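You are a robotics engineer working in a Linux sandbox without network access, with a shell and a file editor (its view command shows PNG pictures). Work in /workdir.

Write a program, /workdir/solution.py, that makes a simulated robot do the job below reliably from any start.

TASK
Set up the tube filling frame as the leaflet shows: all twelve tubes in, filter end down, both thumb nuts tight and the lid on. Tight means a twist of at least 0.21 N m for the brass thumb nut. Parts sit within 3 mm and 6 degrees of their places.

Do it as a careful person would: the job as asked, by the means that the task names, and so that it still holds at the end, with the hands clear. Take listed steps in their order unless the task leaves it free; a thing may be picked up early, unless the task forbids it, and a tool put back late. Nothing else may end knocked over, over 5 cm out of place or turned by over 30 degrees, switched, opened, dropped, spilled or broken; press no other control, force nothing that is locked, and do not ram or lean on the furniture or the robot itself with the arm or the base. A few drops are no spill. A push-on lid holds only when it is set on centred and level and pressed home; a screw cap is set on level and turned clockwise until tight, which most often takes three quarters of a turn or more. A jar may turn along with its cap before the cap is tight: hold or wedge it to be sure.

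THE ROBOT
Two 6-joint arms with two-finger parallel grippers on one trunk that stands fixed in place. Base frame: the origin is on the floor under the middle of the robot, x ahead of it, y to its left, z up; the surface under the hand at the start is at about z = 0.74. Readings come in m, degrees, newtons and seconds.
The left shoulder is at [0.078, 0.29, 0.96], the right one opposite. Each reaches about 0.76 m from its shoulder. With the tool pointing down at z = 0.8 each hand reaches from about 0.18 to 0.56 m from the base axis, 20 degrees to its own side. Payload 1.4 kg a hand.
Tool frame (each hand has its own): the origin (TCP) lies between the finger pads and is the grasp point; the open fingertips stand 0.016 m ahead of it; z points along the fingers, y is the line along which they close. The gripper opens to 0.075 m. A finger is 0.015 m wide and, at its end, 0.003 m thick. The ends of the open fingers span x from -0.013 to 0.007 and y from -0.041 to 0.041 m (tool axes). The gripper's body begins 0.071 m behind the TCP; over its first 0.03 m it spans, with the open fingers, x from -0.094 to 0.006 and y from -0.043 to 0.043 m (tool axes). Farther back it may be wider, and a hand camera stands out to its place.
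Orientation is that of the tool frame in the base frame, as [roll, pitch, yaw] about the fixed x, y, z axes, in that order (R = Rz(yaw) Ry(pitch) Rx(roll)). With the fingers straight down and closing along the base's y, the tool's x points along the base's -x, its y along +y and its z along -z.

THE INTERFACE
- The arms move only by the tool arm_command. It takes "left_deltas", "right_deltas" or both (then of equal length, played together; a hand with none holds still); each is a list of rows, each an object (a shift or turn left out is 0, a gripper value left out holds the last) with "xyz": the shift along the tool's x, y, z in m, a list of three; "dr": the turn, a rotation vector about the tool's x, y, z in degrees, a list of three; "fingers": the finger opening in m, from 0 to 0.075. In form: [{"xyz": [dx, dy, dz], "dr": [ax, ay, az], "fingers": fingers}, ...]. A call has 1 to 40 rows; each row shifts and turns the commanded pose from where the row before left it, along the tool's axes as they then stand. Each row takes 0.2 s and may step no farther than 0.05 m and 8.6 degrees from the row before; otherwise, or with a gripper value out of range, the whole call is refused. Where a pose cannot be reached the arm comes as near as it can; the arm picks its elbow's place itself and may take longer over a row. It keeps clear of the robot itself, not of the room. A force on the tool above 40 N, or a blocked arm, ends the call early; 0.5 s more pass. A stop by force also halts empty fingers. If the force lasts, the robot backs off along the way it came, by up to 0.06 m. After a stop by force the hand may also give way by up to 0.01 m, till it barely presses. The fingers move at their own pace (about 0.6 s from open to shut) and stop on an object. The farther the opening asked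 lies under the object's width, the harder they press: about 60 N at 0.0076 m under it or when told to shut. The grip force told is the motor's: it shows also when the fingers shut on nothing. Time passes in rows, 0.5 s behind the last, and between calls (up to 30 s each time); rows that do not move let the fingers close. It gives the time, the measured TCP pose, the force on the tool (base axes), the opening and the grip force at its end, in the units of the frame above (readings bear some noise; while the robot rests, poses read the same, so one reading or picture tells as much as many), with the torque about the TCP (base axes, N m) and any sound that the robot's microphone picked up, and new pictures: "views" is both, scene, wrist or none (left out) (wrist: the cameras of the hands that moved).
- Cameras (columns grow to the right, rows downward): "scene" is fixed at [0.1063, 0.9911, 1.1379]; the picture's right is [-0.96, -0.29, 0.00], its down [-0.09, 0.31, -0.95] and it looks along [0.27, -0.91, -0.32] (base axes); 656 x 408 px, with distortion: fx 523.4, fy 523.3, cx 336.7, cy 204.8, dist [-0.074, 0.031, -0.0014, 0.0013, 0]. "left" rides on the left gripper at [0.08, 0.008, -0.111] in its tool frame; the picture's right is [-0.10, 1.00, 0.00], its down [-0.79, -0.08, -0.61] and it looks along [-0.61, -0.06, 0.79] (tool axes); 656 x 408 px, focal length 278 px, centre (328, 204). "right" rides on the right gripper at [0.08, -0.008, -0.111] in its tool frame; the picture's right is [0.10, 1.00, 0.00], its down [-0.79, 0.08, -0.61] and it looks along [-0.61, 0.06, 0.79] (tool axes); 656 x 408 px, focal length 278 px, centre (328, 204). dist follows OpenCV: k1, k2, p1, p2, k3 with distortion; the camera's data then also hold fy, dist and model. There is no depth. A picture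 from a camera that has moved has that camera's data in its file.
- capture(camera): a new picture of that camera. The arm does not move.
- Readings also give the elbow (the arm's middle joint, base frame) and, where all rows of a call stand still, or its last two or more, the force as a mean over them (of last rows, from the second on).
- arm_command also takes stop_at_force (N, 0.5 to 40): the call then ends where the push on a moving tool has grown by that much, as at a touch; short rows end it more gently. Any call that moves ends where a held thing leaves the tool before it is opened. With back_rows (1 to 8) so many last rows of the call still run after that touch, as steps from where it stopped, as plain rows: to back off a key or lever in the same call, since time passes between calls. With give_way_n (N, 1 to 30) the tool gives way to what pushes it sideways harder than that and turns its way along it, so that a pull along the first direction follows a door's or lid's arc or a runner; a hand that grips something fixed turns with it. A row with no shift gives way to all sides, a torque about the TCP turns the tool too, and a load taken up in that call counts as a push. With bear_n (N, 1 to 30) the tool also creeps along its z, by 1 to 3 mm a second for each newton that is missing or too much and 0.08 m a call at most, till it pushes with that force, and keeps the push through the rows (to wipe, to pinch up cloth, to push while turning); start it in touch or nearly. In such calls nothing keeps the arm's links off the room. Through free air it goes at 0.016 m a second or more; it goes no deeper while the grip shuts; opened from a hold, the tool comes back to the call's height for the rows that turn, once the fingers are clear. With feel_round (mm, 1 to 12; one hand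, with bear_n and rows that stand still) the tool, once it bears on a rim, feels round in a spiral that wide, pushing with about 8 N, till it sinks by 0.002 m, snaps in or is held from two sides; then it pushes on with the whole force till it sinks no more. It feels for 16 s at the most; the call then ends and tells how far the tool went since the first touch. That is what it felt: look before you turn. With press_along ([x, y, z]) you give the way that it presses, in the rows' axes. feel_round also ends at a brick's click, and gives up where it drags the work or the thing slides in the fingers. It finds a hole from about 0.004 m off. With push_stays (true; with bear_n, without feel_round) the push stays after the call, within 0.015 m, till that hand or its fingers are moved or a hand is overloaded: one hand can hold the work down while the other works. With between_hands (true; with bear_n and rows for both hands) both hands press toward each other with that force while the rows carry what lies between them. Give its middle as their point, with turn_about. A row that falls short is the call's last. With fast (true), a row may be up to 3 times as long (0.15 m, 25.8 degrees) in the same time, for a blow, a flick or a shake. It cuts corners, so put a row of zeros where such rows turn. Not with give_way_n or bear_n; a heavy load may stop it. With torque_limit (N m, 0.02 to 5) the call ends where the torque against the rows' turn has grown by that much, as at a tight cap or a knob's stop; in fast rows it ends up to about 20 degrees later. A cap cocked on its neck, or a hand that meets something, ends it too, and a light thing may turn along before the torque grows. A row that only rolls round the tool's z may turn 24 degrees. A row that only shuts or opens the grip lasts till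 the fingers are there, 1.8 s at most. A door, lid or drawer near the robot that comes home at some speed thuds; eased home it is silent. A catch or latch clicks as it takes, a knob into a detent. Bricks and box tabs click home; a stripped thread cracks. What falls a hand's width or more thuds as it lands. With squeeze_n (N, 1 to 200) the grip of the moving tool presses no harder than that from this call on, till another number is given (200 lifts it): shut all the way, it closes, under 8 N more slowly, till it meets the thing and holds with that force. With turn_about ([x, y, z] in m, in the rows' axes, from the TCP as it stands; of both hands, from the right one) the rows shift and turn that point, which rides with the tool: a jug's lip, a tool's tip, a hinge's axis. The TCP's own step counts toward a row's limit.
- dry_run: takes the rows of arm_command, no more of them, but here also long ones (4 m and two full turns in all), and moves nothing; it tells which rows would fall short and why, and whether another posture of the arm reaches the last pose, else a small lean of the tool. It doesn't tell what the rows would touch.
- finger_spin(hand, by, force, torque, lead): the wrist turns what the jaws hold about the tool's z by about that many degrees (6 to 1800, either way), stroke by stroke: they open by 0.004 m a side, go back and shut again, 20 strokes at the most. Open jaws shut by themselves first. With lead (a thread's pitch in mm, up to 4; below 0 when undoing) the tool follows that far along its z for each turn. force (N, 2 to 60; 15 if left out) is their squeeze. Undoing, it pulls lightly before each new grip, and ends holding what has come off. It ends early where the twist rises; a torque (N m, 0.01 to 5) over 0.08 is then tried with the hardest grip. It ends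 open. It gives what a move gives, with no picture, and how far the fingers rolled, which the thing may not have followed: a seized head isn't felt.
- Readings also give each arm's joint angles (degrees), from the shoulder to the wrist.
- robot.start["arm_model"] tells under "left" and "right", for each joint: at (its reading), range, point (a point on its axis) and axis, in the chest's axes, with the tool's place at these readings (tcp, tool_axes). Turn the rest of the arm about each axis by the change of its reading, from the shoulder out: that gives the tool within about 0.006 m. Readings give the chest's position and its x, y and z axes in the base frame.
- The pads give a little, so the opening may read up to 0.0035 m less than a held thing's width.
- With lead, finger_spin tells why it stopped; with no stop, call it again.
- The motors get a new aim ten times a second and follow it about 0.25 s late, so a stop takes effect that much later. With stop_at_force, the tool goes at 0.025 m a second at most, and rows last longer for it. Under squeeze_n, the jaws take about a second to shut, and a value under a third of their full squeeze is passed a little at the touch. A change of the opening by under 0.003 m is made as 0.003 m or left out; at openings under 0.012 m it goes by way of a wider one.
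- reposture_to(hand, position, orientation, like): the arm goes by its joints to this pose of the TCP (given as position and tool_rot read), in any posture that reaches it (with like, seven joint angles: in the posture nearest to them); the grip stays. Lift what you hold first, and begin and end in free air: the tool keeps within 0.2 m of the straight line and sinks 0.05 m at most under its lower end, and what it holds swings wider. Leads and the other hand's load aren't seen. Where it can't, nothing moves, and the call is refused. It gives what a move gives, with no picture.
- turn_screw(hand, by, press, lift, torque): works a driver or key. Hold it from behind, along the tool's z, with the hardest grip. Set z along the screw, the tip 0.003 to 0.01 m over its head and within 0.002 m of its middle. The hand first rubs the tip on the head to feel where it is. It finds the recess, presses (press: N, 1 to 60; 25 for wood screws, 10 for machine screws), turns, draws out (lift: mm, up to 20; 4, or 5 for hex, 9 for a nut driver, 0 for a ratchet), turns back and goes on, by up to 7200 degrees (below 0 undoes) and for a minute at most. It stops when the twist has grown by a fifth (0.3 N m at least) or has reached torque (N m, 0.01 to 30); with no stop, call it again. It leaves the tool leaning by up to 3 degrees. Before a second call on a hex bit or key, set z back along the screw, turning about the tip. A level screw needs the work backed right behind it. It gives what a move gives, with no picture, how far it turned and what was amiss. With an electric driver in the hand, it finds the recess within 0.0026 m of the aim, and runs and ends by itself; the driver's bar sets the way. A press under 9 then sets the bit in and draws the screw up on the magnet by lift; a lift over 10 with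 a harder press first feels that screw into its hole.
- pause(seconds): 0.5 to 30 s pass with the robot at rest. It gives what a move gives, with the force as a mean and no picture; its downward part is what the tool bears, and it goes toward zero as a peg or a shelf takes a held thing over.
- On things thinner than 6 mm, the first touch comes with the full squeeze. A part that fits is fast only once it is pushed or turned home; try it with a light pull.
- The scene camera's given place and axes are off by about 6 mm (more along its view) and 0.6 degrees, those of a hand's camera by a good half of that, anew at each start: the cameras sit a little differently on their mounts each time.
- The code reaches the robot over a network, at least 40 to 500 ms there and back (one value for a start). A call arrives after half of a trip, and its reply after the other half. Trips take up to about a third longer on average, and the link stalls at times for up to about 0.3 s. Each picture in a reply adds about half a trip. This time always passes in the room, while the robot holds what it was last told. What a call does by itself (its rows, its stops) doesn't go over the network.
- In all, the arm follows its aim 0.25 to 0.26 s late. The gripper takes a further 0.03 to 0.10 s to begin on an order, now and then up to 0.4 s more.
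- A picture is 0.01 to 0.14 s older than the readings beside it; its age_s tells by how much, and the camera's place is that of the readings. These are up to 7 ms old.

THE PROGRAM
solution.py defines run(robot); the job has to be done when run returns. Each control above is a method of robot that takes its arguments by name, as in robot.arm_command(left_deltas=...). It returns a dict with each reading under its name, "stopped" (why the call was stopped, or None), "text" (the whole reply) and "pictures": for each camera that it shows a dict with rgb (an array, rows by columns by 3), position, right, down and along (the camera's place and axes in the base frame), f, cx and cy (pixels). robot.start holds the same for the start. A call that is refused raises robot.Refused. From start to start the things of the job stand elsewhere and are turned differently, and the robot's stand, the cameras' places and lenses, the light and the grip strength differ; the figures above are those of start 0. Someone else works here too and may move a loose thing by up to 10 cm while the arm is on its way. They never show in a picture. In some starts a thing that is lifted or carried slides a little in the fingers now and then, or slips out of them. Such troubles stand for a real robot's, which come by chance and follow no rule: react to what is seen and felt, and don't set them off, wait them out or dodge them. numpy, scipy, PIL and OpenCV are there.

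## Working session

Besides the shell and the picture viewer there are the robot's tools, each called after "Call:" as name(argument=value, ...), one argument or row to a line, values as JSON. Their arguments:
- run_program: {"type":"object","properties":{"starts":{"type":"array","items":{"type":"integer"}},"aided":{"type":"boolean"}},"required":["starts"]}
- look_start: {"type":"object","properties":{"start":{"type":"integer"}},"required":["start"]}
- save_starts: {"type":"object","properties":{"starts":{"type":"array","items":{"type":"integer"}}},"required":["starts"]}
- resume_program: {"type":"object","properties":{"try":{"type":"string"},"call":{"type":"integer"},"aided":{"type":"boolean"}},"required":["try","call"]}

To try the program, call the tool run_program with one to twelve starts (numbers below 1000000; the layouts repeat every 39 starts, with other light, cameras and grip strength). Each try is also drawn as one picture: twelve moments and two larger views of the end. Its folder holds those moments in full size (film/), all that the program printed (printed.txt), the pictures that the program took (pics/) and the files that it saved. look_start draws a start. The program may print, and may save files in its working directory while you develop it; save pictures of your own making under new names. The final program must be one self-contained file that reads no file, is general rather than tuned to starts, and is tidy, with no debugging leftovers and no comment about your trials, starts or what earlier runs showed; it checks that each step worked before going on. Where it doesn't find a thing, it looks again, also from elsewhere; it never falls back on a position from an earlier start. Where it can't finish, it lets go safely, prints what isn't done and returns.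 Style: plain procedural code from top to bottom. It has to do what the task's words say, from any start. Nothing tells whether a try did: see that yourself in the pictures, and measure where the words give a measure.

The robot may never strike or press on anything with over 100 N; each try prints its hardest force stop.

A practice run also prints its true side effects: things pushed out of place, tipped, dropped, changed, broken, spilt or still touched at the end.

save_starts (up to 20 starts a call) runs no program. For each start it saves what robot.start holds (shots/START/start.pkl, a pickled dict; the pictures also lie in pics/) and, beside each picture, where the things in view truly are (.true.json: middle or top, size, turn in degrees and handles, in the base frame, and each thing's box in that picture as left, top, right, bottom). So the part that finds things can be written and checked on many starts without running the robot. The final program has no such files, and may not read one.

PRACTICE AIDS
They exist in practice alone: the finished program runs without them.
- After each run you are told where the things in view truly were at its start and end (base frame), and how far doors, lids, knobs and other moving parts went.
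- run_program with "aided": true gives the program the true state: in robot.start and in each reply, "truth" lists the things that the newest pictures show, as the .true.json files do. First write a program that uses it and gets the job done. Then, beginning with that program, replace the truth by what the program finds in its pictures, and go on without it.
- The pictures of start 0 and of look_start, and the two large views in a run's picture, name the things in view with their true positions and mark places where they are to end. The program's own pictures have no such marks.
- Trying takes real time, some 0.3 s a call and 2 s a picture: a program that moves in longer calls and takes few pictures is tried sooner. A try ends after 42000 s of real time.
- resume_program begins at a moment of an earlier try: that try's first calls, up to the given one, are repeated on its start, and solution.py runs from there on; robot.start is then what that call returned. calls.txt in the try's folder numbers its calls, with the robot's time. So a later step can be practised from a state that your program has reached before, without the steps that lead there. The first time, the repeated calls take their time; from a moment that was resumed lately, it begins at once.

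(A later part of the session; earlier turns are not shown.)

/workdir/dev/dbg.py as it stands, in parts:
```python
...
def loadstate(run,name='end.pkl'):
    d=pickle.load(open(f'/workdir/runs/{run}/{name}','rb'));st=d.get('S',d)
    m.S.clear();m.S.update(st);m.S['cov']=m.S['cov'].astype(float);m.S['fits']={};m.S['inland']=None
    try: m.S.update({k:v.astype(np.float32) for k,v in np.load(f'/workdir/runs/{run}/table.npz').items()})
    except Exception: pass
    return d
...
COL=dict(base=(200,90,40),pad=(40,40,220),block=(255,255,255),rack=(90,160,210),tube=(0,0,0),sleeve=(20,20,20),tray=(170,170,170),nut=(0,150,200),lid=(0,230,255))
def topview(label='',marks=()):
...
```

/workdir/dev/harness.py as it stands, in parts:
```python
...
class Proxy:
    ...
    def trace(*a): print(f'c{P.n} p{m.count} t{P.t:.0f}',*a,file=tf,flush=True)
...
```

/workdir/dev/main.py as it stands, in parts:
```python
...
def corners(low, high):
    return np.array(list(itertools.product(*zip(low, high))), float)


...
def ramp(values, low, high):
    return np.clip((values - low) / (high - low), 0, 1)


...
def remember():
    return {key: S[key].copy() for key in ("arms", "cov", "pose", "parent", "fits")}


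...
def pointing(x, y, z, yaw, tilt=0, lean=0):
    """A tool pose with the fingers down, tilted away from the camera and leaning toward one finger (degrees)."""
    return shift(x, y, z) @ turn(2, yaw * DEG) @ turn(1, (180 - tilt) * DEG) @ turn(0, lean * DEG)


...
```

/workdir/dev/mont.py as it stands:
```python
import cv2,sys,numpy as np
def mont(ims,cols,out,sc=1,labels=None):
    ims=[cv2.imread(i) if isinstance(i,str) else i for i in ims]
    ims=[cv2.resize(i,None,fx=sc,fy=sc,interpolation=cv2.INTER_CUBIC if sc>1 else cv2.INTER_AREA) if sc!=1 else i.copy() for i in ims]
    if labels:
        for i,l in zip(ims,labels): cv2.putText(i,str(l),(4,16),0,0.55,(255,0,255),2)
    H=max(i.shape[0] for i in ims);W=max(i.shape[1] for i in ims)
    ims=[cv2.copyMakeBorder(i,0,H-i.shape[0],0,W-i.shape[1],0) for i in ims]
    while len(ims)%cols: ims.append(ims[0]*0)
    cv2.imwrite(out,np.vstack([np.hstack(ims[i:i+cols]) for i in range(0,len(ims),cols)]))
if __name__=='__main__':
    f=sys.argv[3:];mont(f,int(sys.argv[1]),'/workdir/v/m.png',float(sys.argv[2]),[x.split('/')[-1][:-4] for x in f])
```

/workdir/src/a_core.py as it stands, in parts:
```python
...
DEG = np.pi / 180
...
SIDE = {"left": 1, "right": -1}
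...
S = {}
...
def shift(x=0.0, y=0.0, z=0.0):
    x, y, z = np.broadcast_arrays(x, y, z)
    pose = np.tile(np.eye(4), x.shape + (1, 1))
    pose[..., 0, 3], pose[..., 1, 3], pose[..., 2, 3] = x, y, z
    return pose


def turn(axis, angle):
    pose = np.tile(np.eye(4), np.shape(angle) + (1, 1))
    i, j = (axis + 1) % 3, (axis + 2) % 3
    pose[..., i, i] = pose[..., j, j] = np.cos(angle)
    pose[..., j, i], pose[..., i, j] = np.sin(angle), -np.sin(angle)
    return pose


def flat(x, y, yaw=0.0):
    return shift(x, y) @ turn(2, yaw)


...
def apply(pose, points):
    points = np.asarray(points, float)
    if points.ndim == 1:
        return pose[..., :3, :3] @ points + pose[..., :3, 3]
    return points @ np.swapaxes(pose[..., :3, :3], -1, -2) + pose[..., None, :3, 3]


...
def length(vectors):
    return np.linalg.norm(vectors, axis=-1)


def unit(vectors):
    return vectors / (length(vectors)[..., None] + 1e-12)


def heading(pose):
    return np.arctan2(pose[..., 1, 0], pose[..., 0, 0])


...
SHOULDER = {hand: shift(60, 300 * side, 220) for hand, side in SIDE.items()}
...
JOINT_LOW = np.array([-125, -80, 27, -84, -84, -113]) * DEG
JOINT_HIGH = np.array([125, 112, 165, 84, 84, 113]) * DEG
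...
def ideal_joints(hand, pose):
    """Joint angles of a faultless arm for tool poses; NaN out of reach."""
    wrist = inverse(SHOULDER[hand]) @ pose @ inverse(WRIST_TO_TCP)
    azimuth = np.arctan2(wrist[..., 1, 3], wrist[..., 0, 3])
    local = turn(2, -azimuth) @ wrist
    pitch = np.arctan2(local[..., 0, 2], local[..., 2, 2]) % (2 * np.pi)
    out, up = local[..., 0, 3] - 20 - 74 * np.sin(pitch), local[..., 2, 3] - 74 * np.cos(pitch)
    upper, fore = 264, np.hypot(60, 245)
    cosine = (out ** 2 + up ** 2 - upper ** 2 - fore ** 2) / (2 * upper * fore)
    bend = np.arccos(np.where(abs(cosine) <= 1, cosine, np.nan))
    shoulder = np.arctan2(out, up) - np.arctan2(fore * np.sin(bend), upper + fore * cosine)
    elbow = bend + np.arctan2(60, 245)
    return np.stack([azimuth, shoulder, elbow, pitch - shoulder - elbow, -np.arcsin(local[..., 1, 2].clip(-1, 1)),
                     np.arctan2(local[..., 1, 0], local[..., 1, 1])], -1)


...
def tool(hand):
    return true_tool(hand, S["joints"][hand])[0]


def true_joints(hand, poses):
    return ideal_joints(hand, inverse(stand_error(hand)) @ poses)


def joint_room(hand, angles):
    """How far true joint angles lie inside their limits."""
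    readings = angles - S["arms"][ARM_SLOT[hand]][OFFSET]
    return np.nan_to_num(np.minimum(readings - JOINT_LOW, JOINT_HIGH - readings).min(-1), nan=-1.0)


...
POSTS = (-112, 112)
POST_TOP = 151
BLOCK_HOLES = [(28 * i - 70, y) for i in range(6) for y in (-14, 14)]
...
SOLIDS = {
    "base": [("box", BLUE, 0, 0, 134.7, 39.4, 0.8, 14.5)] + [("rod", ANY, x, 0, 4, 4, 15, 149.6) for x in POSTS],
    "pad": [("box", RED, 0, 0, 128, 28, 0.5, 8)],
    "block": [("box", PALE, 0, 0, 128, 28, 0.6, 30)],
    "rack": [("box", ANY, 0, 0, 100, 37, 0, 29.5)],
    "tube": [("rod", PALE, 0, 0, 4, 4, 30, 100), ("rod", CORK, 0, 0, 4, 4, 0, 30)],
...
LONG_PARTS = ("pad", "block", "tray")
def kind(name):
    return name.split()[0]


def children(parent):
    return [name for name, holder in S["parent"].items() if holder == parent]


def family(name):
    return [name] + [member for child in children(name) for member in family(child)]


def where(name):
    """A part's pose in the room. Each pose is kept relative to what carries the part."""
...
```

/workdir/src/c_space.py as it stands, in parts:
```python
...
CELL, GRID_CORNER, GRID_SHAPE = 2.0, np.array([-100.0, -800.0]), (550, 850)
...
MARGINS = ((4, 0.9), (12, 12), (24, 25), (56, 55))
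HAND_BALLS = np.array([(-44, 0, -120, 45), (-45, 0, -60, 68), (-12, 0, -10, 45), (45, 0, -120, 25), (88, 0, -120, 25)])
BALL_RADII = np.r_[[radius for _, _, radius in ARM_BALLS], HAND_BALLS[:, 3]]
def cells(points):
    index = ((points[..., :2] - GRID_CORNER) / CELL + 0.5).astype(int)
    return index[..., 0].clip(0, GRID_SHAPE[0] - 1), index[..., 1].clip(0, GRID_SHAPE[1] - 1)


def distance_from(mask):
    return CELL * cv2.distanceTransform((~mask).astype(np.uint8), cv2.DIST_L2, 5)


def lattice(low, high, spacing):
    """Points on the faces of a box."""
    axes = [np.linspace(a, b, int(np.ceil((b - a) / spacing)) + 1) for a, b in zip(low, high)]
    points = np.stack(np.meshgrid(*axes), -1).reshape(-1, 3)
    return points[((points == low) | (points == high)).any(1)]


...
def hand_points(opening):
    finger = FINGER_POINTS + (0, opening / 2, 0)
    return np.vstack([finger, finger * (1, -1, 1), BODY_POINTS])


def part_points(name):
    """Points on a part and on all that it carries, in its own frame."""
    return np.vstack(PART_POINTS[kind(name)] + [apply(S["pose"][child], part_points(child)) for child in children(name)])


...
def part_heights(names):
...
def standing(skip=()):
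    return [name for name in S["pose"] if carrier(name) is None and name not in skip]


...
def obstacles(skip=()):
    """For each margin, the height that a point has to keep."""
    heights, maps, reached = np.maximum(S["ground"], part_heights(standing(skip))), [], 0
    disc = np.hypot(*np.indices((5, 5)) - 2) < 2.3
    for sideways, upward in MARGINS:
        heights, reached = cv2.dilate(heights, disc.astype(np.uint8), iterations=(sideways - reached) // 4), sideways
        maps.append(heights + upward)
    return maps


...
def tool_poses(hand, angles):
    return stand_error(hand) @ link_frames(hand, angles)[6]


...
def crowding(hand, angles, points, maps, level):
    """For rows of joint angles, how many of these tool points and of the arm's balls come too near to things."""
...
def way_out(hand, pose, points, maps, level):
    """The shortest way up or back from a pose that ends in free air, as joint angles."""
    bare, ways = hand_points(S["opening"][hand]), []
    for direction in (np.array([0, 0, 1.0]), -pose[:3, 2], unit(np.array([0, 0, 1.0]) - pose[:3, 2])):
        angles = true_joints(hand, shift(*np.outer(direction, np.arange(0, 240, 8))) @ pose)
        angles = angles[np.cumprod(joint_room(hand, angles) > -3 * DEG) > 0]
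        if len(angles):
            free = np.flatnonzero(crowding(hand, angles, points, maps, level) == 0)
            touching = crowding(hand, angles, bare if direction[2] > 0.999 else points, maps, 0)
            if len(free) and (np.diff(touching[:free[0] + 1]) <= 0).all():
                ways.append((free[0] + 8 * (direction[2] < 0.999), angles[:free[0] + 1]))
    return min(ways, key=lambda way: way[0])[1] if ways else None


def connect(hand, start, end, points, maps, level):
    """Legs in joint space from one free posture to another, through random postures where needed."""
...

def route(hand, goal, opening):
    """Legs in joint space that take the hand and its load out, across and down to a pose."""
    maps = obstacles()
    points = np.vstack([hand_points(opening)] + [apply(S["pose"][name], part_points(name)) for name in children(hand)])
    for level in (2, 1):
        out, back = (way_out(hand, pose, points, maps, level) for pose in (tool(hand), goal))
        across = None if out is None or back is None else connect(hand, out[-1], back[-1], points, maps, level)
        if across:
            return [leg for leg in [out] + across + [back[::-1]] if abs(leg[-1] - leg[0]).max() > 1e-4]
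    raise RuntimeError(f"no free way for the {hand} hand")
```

View /workdir/v/m.png

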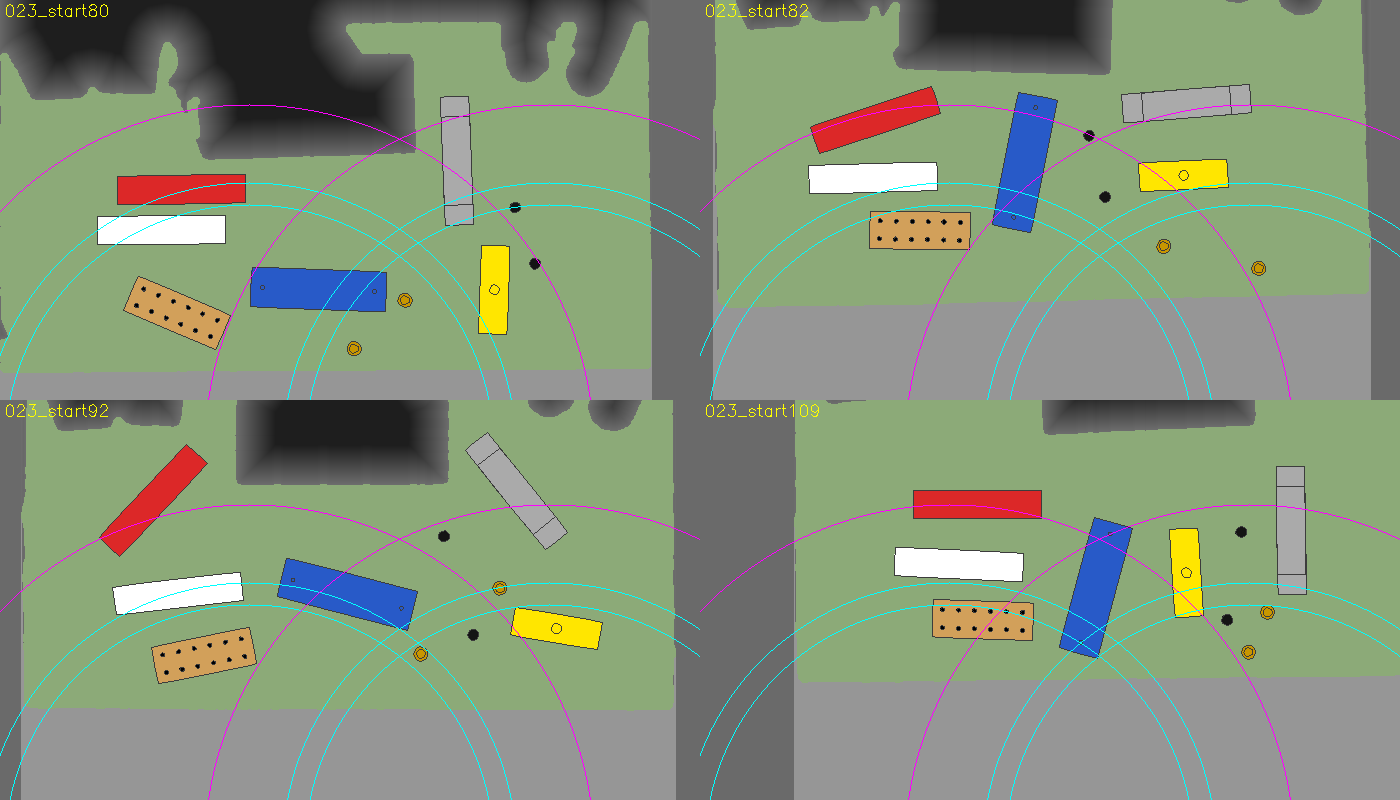

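```bash
cd /workdir
python3 - <<'E'
p='/workdir/src/a_core.py';s=open(p).read()
s=s.replace('''    """Joint angles of a faultless arm for tool poses; NaN out of reach."""''','''    """Joint angles of a faultless arm for tool poses. Out of reach, the elbow's angle falls on below its range."""''')
s=s.replace('''    bend = np.arccos(np.where(abs(cosine) <= 1, cosine, np.nan))
    shoulder = np.arctan2(out, up) - np.arctan2(fore * np.sin(bend), upper + fore * cosine)
    elbow = bend + np.arctan2(60, 245)
''','''    bend = np.arccos(cosine.clip(-1, 1))
    shoulder = np.arctan2(out, up) - np.arctan2(fore * np.sin(bend), upper + fore * np.cos(bend))
    elbow = bend + np.arctan2(60, 245) - np.maximum(cosine - 1, 0)
''')
s=s.replace('''    return np.nan_to_num(np.minimum(readings - JOINT_LOW, JOINT_HIGH - readings).min(-1), nan=-1.0)''','''    return np.minimum(readings - JOINT_LOW, JOINT_HIGH - readings).min(-1)''')
open(p,'w').write(s)
p='/workdir/src/c_space.py';s=open(p).read()
old=s[s.index('def route(hand'):]
new='''def ways(hand, poses, opening):
    """For wide margins and then for narrow ones: the ways out of these poses, with what is needed to join them."""
    maps = obstacles()
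    points = np.vstack([hand_points(opening)] + [apply(S["pose"][name], part_points(name)) for name in children(hand)])
    for level in (2, 1):
        legs = [way_out(hand, pose, points, maps, level) for pose in poses]
        if all(leg is not None for leg in legs):
            yield legs, (points, maps, level)


def above(hand, pose, opening):
    """The nearest pose in free air over this one."""
    for (leg,), _ in ways(hand, [pose], opening):
        return tool_poses(hand, leg[-1])
    raise RuntimeError(f"no free air over the {hand} hand's goal")


def route(hand, goal, opening):
    """Legs in joint space that take the hand and its load out, across and down to a pose."""
    for (out, back), space in ways(hand, (tool(hand), goal), opening):
        across = connect(hand, out[-1], back[-1], *space)
        if across:
            return [leg for leg in [out] + across + [back[::-1]] if abs(leg[-1] - leg[0]).max() > 1e-4]
    raise RuntimeError(f"no free way for the {hand} hand")


'''
s=s.replace(old,new)
s=s.replace('''        maps.append(heights + upward)
''','''        maps.append(np.maximum(heights, SMALL_PARTS_TOP * (sideways == 24)) + upward)
''')
s=s.replace('''HAND_BALLS = np''','''SMALL_PARTS_TOP = 60
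HAND_BALLS = np''',1)
s=s.replace("bare, ways = hand_points(S[\"opening\"][hand]), []","bare, found = points[:len(hand_points(0))], []").replace("ways.append((free","found.append((free").replace("return min(ways, key=lambda way: way[0])[1] if ways else None","return min(found, key=lambda way: way[0])[1] if found else None")
open(p,'w').write(s)
E
cat > src/e_plan.py <<'E'
# ---------------------------------------------------------------- grasps and seats

IMPOSSIBLE = 20
WIDTH = {"base": 8, "pad": 56, "block": 56, "tray": 56, "tube": 8, "sleeve": 22, "nut": 28.5, "lid": 20}
OPENING = {"base": 32, "pad": 75, "block": 75, "tray": 75, "tube": 22, "sleeve": 40, "nut": 46, "lid": 40}
# what a part rests on in the frame, at which places and height, and how far it goes down to get there
SEATS = {
    "pad": ("base", [(0, 0)], 16, POST_TOP - 16),
    "block": ("base", [(0, 0)], 24, POST_TOP - 24),
    "tube": ("block", BLOCK_HOLES, 0, 30),
    "sleeve": ("base", [(x, 0) for x in POSTS], 54, POST_TOP - 54),
    "tray": ("base", [(0, 0)], 125, POST_TOP - 125),
    "nut": ("base", [(x, 0) for x in POSTS], 141, POST_TOP - 141),
    "lid": ("tray", [(0, 0)], 17.5, 6),
}
YAWS = np.arange(0, 360, 15)


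def gripping(x, lowest, yaw, tilt, lean=0):
    """A tool pose with the pads about a point on a part's x axis, and the lower fingertip at this height."""
    pose = pointing(0, 0, 0, yaw, tilt, lean)
    tips = apply(pose, corners((-5, -39, 16), (7, 39, 16)))
    return shift(x - 6 * pose[0, 2], -6 * pose[1, 2], lowest - tips[:, 2].min()) @ pose


def grasp_table(part):
    """The tool's poses on a part as it takes it and as it then holds it, and what each grasp costs."""
    tilts = (-8, 0, 9, 18, 27, 36, 44)
    rows = {
        "tube": [(0, 72, 0, t, 0, abs(t - 30) / 20) for t in (18, 24, 30, 36, 42, 47)],
        "sleeve": [(0, 38, 0, t, 0, abs(t - 20) / 30) for t in (0, 10, 20, 30, 40, 50, 58)],
        "nut": [(0, 15.5, 0, t, 0, abs(t - 10) / 25) for t in (0, 10, 20, 30, 40, 49, 56)],
        "lid": [(0, 12.5, yaw, t, 0, t / 40) for yaw in YAWS[:12] for t in (0, 15, 30, 42, 53)],
        "pad": [(x, 1.5, 0, t, 0, abs(t) / 40 + abs(x) / 70) for x in (8, -4, -45, -85, -115) for t in tilts],
        "block": [(x, 6 - abs(lean) / 4, 0, t, lean, abs(t) / 40 + abs(x) / 30 + abs(lean) / 8)
                  for x in (0, -25) for t in tilts for lean in (0, -8, 8, -15, 15)],
        "tray": [(x, 2.5, 0, t, lean, abs(t) / 40 + abs(x) / 30 + abs(lean) / 6)
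                 for x in (0, -35) for t in tilts for lean in (0, -9, 9)],
    }[part]
    taking = np.array([gripping(*row[:5]) for row in rows])
    return taking, taking @ turn(0, -np.array(rows)[:, 4] * DEG), np.array(rows)[:, 5]


GRASPS = {part: grasp_table(part) for part in SEATS}


def symmetries(name):
    return turn(2, (YAWS if kind(name) in ("tube", "sleeve", "nut") else np.array([0, 180])) * DEG)


def spun(name, poses, grasps):
    """Tool poses for part poses, by grasp and by the turns that leave the part the same."""
    return poses[..., None, None, :, :] @ (symmetries(name) @ grasps[:, None])


def pose_costs(hand, poses, opening=0, maps=None):
    """What tool poses cost for being near the joints' limits and, where maps are given, near to things."""
    angles = true_joints(hand, poses)
    room = joint_room(hand, angles) / DEG
    costs = np.where(room > 0, 1.5 * ramp(room, 16, 0) ** 2, IMPOSSIBLE - room / 4) + 0.15 * abs(angles[..., 4:]).sum(-1)
    if maps is not None and (room > 0).any():
        touching, near = (crowding(hand, angles[room > 0], hand_points(opening), maps, level) for level in (0, 1))
        costs[room > 0] += IMPOSSIBLE * (touching > 0) + np.minimum(near / 60, 2)
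    return costs


def table_costs(hand, name, poses, grasps, maps=None):
    """The cost of taking a part from, or setting it on, these poses; by pose, grasp and turn."""
    tools = spun(name, poses, grasps)
    lifted = shift(0, 0, 30 if kind(name) == "tube" else 15) @ tools
    return np.maximum(pose_costs(hand, tools, OPENING[kind(name)], maps), pose_costs(hand, lifted))


def seat_costs(hand, name, seats, grasps, maps=None):
    """The cost of seating a part, by seat, grasp and turn, and how far above its seat it has to be let go."""
    tools, depth = spun(name, seats, grasps), SEATS[kind(name)][3]
    drops = np.arange(0, 61, 6) if name in ("pad", "block") and maps is not None else np.zeros(1)
    costs = np.array([pose_costs(hand, shift(0, 0, drop) @ tools, OPENING[kind(name)], maps) + drop / 25
                      for drop in drops])
    return costs.min(0) + pose_costs(hand, shift(0, 0, depth + 10) @ tools), drops[costs.argmin(0)]


def free_seats(name):
    """The places in the frame that are still open to a part. For a tube, those farthest from the hand come first."""
    support, places, height, _ = SEATS[kind(name)]
    taken = [S["pose"][other][:2, 3] for other in children(support) if kind(other) == kind(name) and other != name]
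    seats = np.array([shift(x, y, height) for x, y in places if all(length(spot - (x, y)) > 10 for spot in taken)])
    if kind(name) == "tube":
        distances = length((where(support) @ seats)[:, :3, 3] - SHOULDER[nearer_hand("rack")][:3, 3])
        return seats[[distances.argmax()]]
    return seats


def seat_poses(name):
    """The free seats in the room, also where the part below isn't in the frame yet."""
    support = SEATS[kind(name)][0]
    if support == "base" or seated(support):
        return where(support) @ free_seats(name)
    return where("base") @ shift(0, 0, SEATS[support][2]) @ free_seats(name)


def seated(name):
    return S["parent"].get(name) == SEATS[kind(name)][0]


def nearer_hand(name):
    return "left" if where(name)[1, 3] > 0 else "right"


def best(costs):
    return np.unravel_index(costs.argmin(), costs.shape)


def pick_costs(name, maps):
    taking, _, costs = GRASPS[kind(name)]
    return {hand: table_costs(hand, name, where(name), taking, maps) + costs[:, None] for hand in SIDE}


def direct_plan(name):
    """The cheapest way to take a part straight to its seat: cost, hand, and the tool's pose on the part."""
    maps, (taking, holding, _) = obstacles(), GRASPS[kind(name)]
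    plans = []
    for hand, picks in pick_costs(name, maps).items():
        costs = picks + seat_costs(hand, name, seat_poses(name), holding, maps)[0].min((0, 2))[:, None]
        grasp, spin = best(costs)
        plans.append((costs.min(), hand, symmetries(name)[spin] @ taking[grasp]))
    return min(plans, key=lambda plan: plan[0])


def onward_costs(name):
    """For each hand and grasp, the cost of seating a part that has been taken."""
    _, holding, costs = GRASPS[kind(name)]
    maps = obstacles([name])
    return {hand: costs + seat_costs(hand, name, seat_poses(name), holding, maps)[0].min((0, 2)) for hand in SIDE}


def outline_points(name):
    _, _, _, _, half_x, half_y, _, _ = SOLIDS[kind(name)][0]
    return lattice((-half_x, -half_y, 0), (half_x, half_y, 0), 18)


def stage_plan(name, holds, onward, keep_clear=None):
    """The best spot on the table to set a part on: cost, hand, number of the hold, and the part's pose there.

    For each hand, holds gives the tool's poses on the held part and their costs.
    """
    taking, maps = GRASPS[kind(name)][0], obstacles([name])
    blocked = (part_heights(standing([name])) > 0) | (S["ground"] > 0)
    room = np.minimum(distance_from(blocked if keep_clear is None else blocked | keep_clear), 2 * S["inland"])
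    yaws = np.arange(0, np.pi, np.pi / 12) if len(symmetries(name)) == 2 else np.zeros(1)
    spots = flat(*np.meshgrid(np.arange(200, 720, 22), np.arange(-600, 720, 22), yaws)).reshape(-1, 4, 4)
    gaps = room[cells(apply(spots, outline_points(name)))].min(1)
    spots, gaps = spots[gaps > 22], gaps[gaps > 22]
    extra = 2 * ramp(gaps, 65, 20) ** 2 + length(spots[:, :2, 3] - where(name)[:2, 3]) / 600

    def rate(chosen, maps):
        sets = [(hand, table_costs(hand, name, spots[chosen], poses, maps) + costs[:, None])
                for hand, (poses, costs) in holds.items() if len(poses)]
        takes = [(table_costs(hand, name, spots[chosen], taking[costs <= costs.min() + 4], maps).min(2)
                  + costs[costs <= costs.min() + 4]).min(1) for hand, costs in onward.items()]
        return sets, extra[chosen] + np.min([costs.min((1, 2)) for _, costs in sets], 0) + 0.5 * np.min(takes, 0)

    plans = [(np.inf, None, None, None)]
    if not len(spots) or not any(len(poses) for poses, _ in holds.values()):
        return plans[0]
    totals = rate(np.arange(len(spots)), None)[1]
    for spot in np.argsort(totals)[:150]:
        if totals[spot] + 0.5 > min(plan[0] for plan in plans):
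            break
        sets, total = rate([spot], maps)
        hand, costs = min(sets, key=lambda each: each[1].min())
        if costs.min() < IMPOSSIBLE:
            _, hold, spin = best(costs)
            plans.append((total[0], hand, hold, spots[spot] @ symmetries(name)[spin]))
    return min(plans, key=lambda plan: plan[0])


def relay_plan(name, onward, keep_clear=None):
    """The cheapest way to move a part to a better spot: cost, hand, and the tool's pose on the part."""
    (taking, holding, _), picks = GRASPS[kind(name)], pick_costs(name, obstacles())
    usable = {hand: np.argsort(costs.min(1))[:min(8, (costs.min(1) < IMPOSSIBLE).sum())] for hand, costs in picks.items()}
    holds = {hand: (holding[grasps], picks[hand].min(1)[grasps]) for hand, grasps in usable.items()}
    cost, hand, hold, _ = stage_plan(name, holds, onward, keep_clear)
    if hand is None:
        return cost, None, None
    grasp = usable[hand][hold]
    return cost, hand, symmetries(name)[picks[hand][grasp].argmin()] @ taking[grasp]


# ---------------------------------------------------------------- towing

# the height at which a fingertip goes into a post hole, or the fingers take a post
TOW_HEIGHT = {"base": 48, "pad": 8, "block": 30, "tray": 9}
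TOW_STEP = 12


def station_costs(poses):
    """How well the frame could be put together with the base at these poses."""
    def least(hand, x, z, tools, costs):
        return (pose_costs(hand, (poses @ shift(x, 0, z))[:, None] @ np.array(tools)) + costs).min(1)

    def either(name, *arguments):
        return np.min([least(hand, *arguments) + 3 * (hand != nearer_hand(name)) for hand in SIDE], 0)

    tilts, height = np.repeat([0, 10, 20, 27], 2), POST_TOP + 32
    along = [pointing(0, 0, 0, yaw, tilt) for yaw, tilt in zip([0, 180] * 4, tilts)]
    slants = np.repeat([8, 24, 42], 12)
    round_about = [pointing(0, 0, 0, yaw, tilt) for yaw, tilt in zip(np.tile(YAWS[::2], 3), slants)]
    costs = 2 * either("pad", 0, height, along, np.minimum(tilts, 8) / 8 + tilts / 40)
    costs += either("tray", 0, height, along, tilts / 40)
    for x in POSTS:
        costs += np.min([least(hand, x, height + 10, round_about, (slants / 30) ** 2) for hand in SIDE], 0)
        costs += least(nearer_hand("rack"), 0.7 * x, 160, round_about, abs(slants - 26) / 15)
    inland = S["inland"][cells(apply(poses, outline_points("base")))].min(1)
    gaps = distance_from(part_heights(["rack"]) > 0)[cells(apply(poses, outline_points("base")))].min(1)
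    return costs + 3 * ramp(inland, 20, -25) ** 2 + 4 * ramp(gaps, 70, 10) ** 2


def tow_poses(name):
    """Tool poses for towing, about the point towed, and their costs."""
    if name == "base":
        rows = [(yaw, tilt, 0) for yaw in YAWS for tilt in (12, 24, 35, 45, 55)]
        return np.array([pointing(0, 0, 0, *row) for row in rows]), abs(np.array(rows)[:, 1] - 30) / 30
    rows = [(yaw, tilt, lean) for yaw in YAWS for tilt in (24, 34, 45) for lean in (0, -25, 25, -45, 45)]
    costs = abs(np.array(rows)[:, 1] - 36) / 30 + abs(np.array(rows)[:, 2]) / 20
    return np.array([pointing(0, 0, 0, *row) for row in rows]) @ shift(-7, 0, -16), costs


def tow_hold(name, start, end, maps):
    """The best way to hold a part while a point of it is towed: cost, hand, and the tool's pose at the start."""
    poses, costs = tow_poses(name)
    points = np.linspace(start, end, 2 + int(length(end - start) / 45))
    costs = costs + 1.2 * (1 + poses[:, :2, 2] @ unit(end - start) / length(poses[:, :2, 2]))
    tools, plans = shift(*points.T, TOW_HEIGHT[name])[:, None] @ poses, [(np.inf, None, None)]
    for hand in SIDE:
        rough = costs + pose_costs(hand, tools).max(0)
        chosen = np.argsort(rough)[:min(40, (rough < IMPOSSIBLE).sum())]
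        if len(chosen):
            fine = costs[chosen] + pose_costs(hand, tools[:, chosen], OPENING["base"] * (name == "base"), maps).max(0)
            plans.append((fine.min(), hand, tools[0, chosen[fine.argmin()]]))
    return min(plans, key=lambda plan: plan[0])


def tow_step(name, states, posts, ways):
    """Where parts (x, y, yaw) get to as the point at a post is towed a step. The base rides on its far end."""
    axes = np.c_[np.cos(states[:, 2]), np.sin(states[:, 2])]
    trail = 215 if name == "base" else 155
    yaws = states[:, 2] + np.sign(posts) * (axes[:, 0] * ways[:, 1] - axes[:, 1] * ways[:, 0]) * TOW_STEP / trail
    points = states[:, :2] + posts[:, None] * axes + TOW_STEP * ways
    return np.c_[points - posts[:, None] * np.c_[np.cos(yaws), np.sin(yaws)], yaws]


def tow_plan(name, goal_costs, proven):
    """Up to four tows that bring a part to a good pose, and the loose parts that are in their way.

    A tow is its post, its way, and the part's states along it. A plan counts once its last pose is proven.
    """
    maps = obstacles()
    loose = [other for other in children(None) if other not in (name, "rack", "base")
             and min(costs.min() for costs in pick_costs(other, maps).values()) < IMPOSSIBLE]
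    room = distance_from((part_heights(standing(loose + family(name))) > 0) | (S["ground"] > 0))
    owners = sum((distance_from(part_heights([other]) > 0) < (38 if name == "base" else 20)) << i
                 for i, other in enumerate(loose)) + np.zeros(GRID_SHAPE, int)
    tolls = np.array([sum(1.5 + (other in LONG_PARTS) for i, other in enumerate(loose) if hit >> i & 1)
                      for hit in range(1 << len(loose))])
    outline, pose = outline_points(name), where(name)
    needed = min(18, room[cells(apply(pose, outline))].min() - 1)
    beam = [(0.0, np.r_[pose[:2, 3], heading(pose)], 0, [])]
    plans = [(goal_costs(pose[None])[0], 0, [])]
    for _ in range(4):
        origins, posts, angles = (each.ravel() for each in np.meshgrid(range(len(beam)), POSTS, YAWS * DEG))
        ways, hits = np.c_[np.cos(angles), np.sin(angles)], np.array([each[2] for each in beam])[origins]
        paths, alive, ends = [np.array([each[1] for each in beam])[origins]], np.ones(len(origins), bool), []
        reached = np.ones((2, len(origins)), bool)
        for step in range(22):
            poses = flat(*paths[-1].T)
            points, index = (poses @ shift(posts))[:, :2, 3], cells(apply(poses, outline))
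            for i, hand in enumerate(SIDE):
                away = points - SHOULDER[hand][:2, 3]
                reached[i] &= (length(away) < 715) & (length(away) > 240) & ((unit(away) * ways).sum(1) < 0.4)
            alive &= reached.any(0) & (room[index].min(1) > needed) & (S["inland"][cells(points)] > 15)
            hits = hits | np.bitwise_or.reduce(owners[index], 1) * (step > 1)
            ends += [(i, step, hits[i]) for i in np.flatnonzero(alive) if step > 1 and step % 2 == 0]
            paths.append(tow_step(name, paths[-1], posts, ways))
        if not ends:
            break
        paths, (tows, steps, hits) = np.array(paths), np.array(ends).T
        states = paths[steps, tows]
        spent = np.array([each[0] for each in beam])[origins[tows]] + 1 + steps * TOW_STEP / 300
        order = np.argsort(spent + tolls[hits])
        order = order[np.unique((states[order] / (14, 14, 0.13)).round(), axis=0, return_index=True)[1]]
        totals = spent[order] + tolls[hits[order]] + goal_costs(flat(*states[order].T))
        ranked = [(total, i, beam[origins[tows[i]]][3] + [(posts[tows[i]], ways[tows[i]], paths[:steps[i] + 1, tows[i]])])
                  for total, i in sorted(zip(totals, order))]
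        plans += [(total, hits[i], moves) for total, i, moves in ranked[:300]]
        varied = np.unique([(states[i] / (45, 45, 0.35)).round() for _, i, _ in ranked], axis=0, return_index=True)[1]
        beam = [(spent[i], states[i], hits[i], moves) for _, i, moves in (ranked[k] for k in sorted(varied)[:45])]
    return first_sound_plan(name, sorted(plans, key=lambda plan: plan[0]), loose, proven)


def tow_ends(post, path):
    return (flat(*path[[0, -1]].T) @ shift(post))[:, :2, 3]


def first_sound_plan(name, plans, loose, proven):
    """Of plans in the order of their cost, the best whose tows a hand can make."""
    spaces, holds, found = {}, {}, (np.inf, [], [])
    for cost, hit, moves in plans[:400]:
        if cost + 1 > found[0]:
            break
        blockers = [other for i, other in enumerate(loose) if hit >> i & 1]
        if hit not in spaces:
            spaces[hit] = obstacles(family(name) + blockers)
        for post, _, path in moves:
            key = (hit, post, path.tobytes())
            if cost < found[0]:
                holds[key] = holds.get(key) or tow_hold(name, *tow_ends(post, path), spaces[hit])[0]
                cost += holds[key] / 2 if holds[key] < IMPOSSIBLE else np.inf
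        if cost < found[0]:
            cost += proven(flat(*moves[-1][2][-1]) if moves else where(name), spaces[hit])
        if cost < found[0]:
            found = (cost, moves, blockers)
    return found[1:]


def fetch_plan(name):
    """Tows that bring a flat part to where a hand can take it."""
    (taking, _, own), onward = GRASPS[kind(name)], onward_costs(name)
    later = {hand: np.minimum(costs, own + 3 + min(each.min() for each in onward.values()))
             for hand, costs in onward.items()}

    def costs(poses, maps=None):
        return np.min([(table_costs(hand, name, poses, taking, maps).min(-1) + later[hand]).min(-1) for hand in SIDE], 0)

    def proven(pose, maps):
        cost = costs(pose, maps)
        return cost - costs(pose) if cost < IMPOSSIBLE else np.inf

    return tow_plan(name, costs, proven)


def swept(name, moves, margin):
    """The part of the table that a part covers along its tows, with a margin."""
    area = np.zeros(GRID_SHAPE, bool)
    for _, _, path in moves:
        area[cells(apply(flat(*path.T), outline_points(name)))] = True
    return distance_from(area) < margin


E
cd dev && cat > t17.py <<'E'
import sys,build
from dbg import *
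ims=[]
for r in sys.argv[1:]:
    loadstate(r);t=time.time();marks=[]
    moves,bl=m.tow_plan('base',m.station_costs,lambda p,mp:0)
    print(r,round(time.time()-t,1),bl,[(p,len(pa)*12-12) for p,w,pa in moves],m.station_costs(m.where('base')[None]),m.station_costs(m.flat(*moves[-1][2][-1])[None]) if moves else 0)
    for p,w,pa in moves: marks.append(('base',m.flat(*pa[-1]),(255,0,0)))
    if moves: marks[-1]=('base',marks[-1][1],(255,255,255))
    b=m.remember()
    if moves: m.S['pose']['base']=marks[-1][1]
    for n in bl: m.S['pose'][n]=m.flat(300,-700)
    for n in ('pad','block','tray'):
        t=time.time();d=m.direct_plan(n);rl=m.relay_plan(n,m.onward_costs(n));t1=time.time()-t
        mv,b2=m.fetch_plan(n) if min(d[0],rl[0])>19 else ([],[])
        print('  ',n,round(d[0],1),d[1],'relay',round(rl[0],1),rl[1],b2,[(p,len(pa)*12-12) for p,w,pa in mv],round(t1,1),round(time.time()-t,1))
        for p,w,pa in mv: marks.append((n,m.flat(*pa[-1]),COL[n]))
    m.S.update(b);ims.append(topview(r,marks))
mont(ims,2,'/workdir/v/m.png')
E
python3 t17.py 023_start80 023_start82 023_start92 023_start109
```

```text
023_start80 3.6 ['nut 1'] [(np.int64(112), 72)] [4.75] [1.43]
   pad 4.8 left relay 4.4 left [] [] 0.5 0.5
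   block 2.2 left relay 3.0 left [] [] 0.6 0.6
   tray 2.6 right relay 3.8 right [] [] 0.5 0.5
023_start82 2.6 [] [(np.int64(112), 144), (np.int64(-112), 192)] [146.04] [4.35]
   pad 41.6 left relay inf None [] [(np.int64(112), 144), (np.int64(112), 240)] 0.3 3.9
   block 3.5 left relay 4.9 left [] [] 0.7 0.7
   tray 42.4 right relay inf None [] [(np.int64(112), 192)] 0.2 4.3
023_start92 3.1 ['nut 1'] [(np.int64(-112), 144), (np.int64(112), 96)] [96.39] [2.14]
   pad 41.8 left relay inf None ['block'] [(np.int64(-112), 240)] 0.3 2.6
   block 3.8 left relay 4.6 left [] [] 0.7 0.7
   tray 30.0 right relay inf None [] [(np.int64(112), 96)] 0.1 4.0
023_start109 2.2 [] [(np.int64(-112), 240)] [149.28] [5.43]
   pad 43.4 left relay inf None ['block'] [(np.int64(112), 240)] 0.3 6.9
   block 3.7 left relay 4.9 left [] [] 0.6 0.6
   tray 3.1 right relay 4.0 right [] [] 0.4 0.4
```

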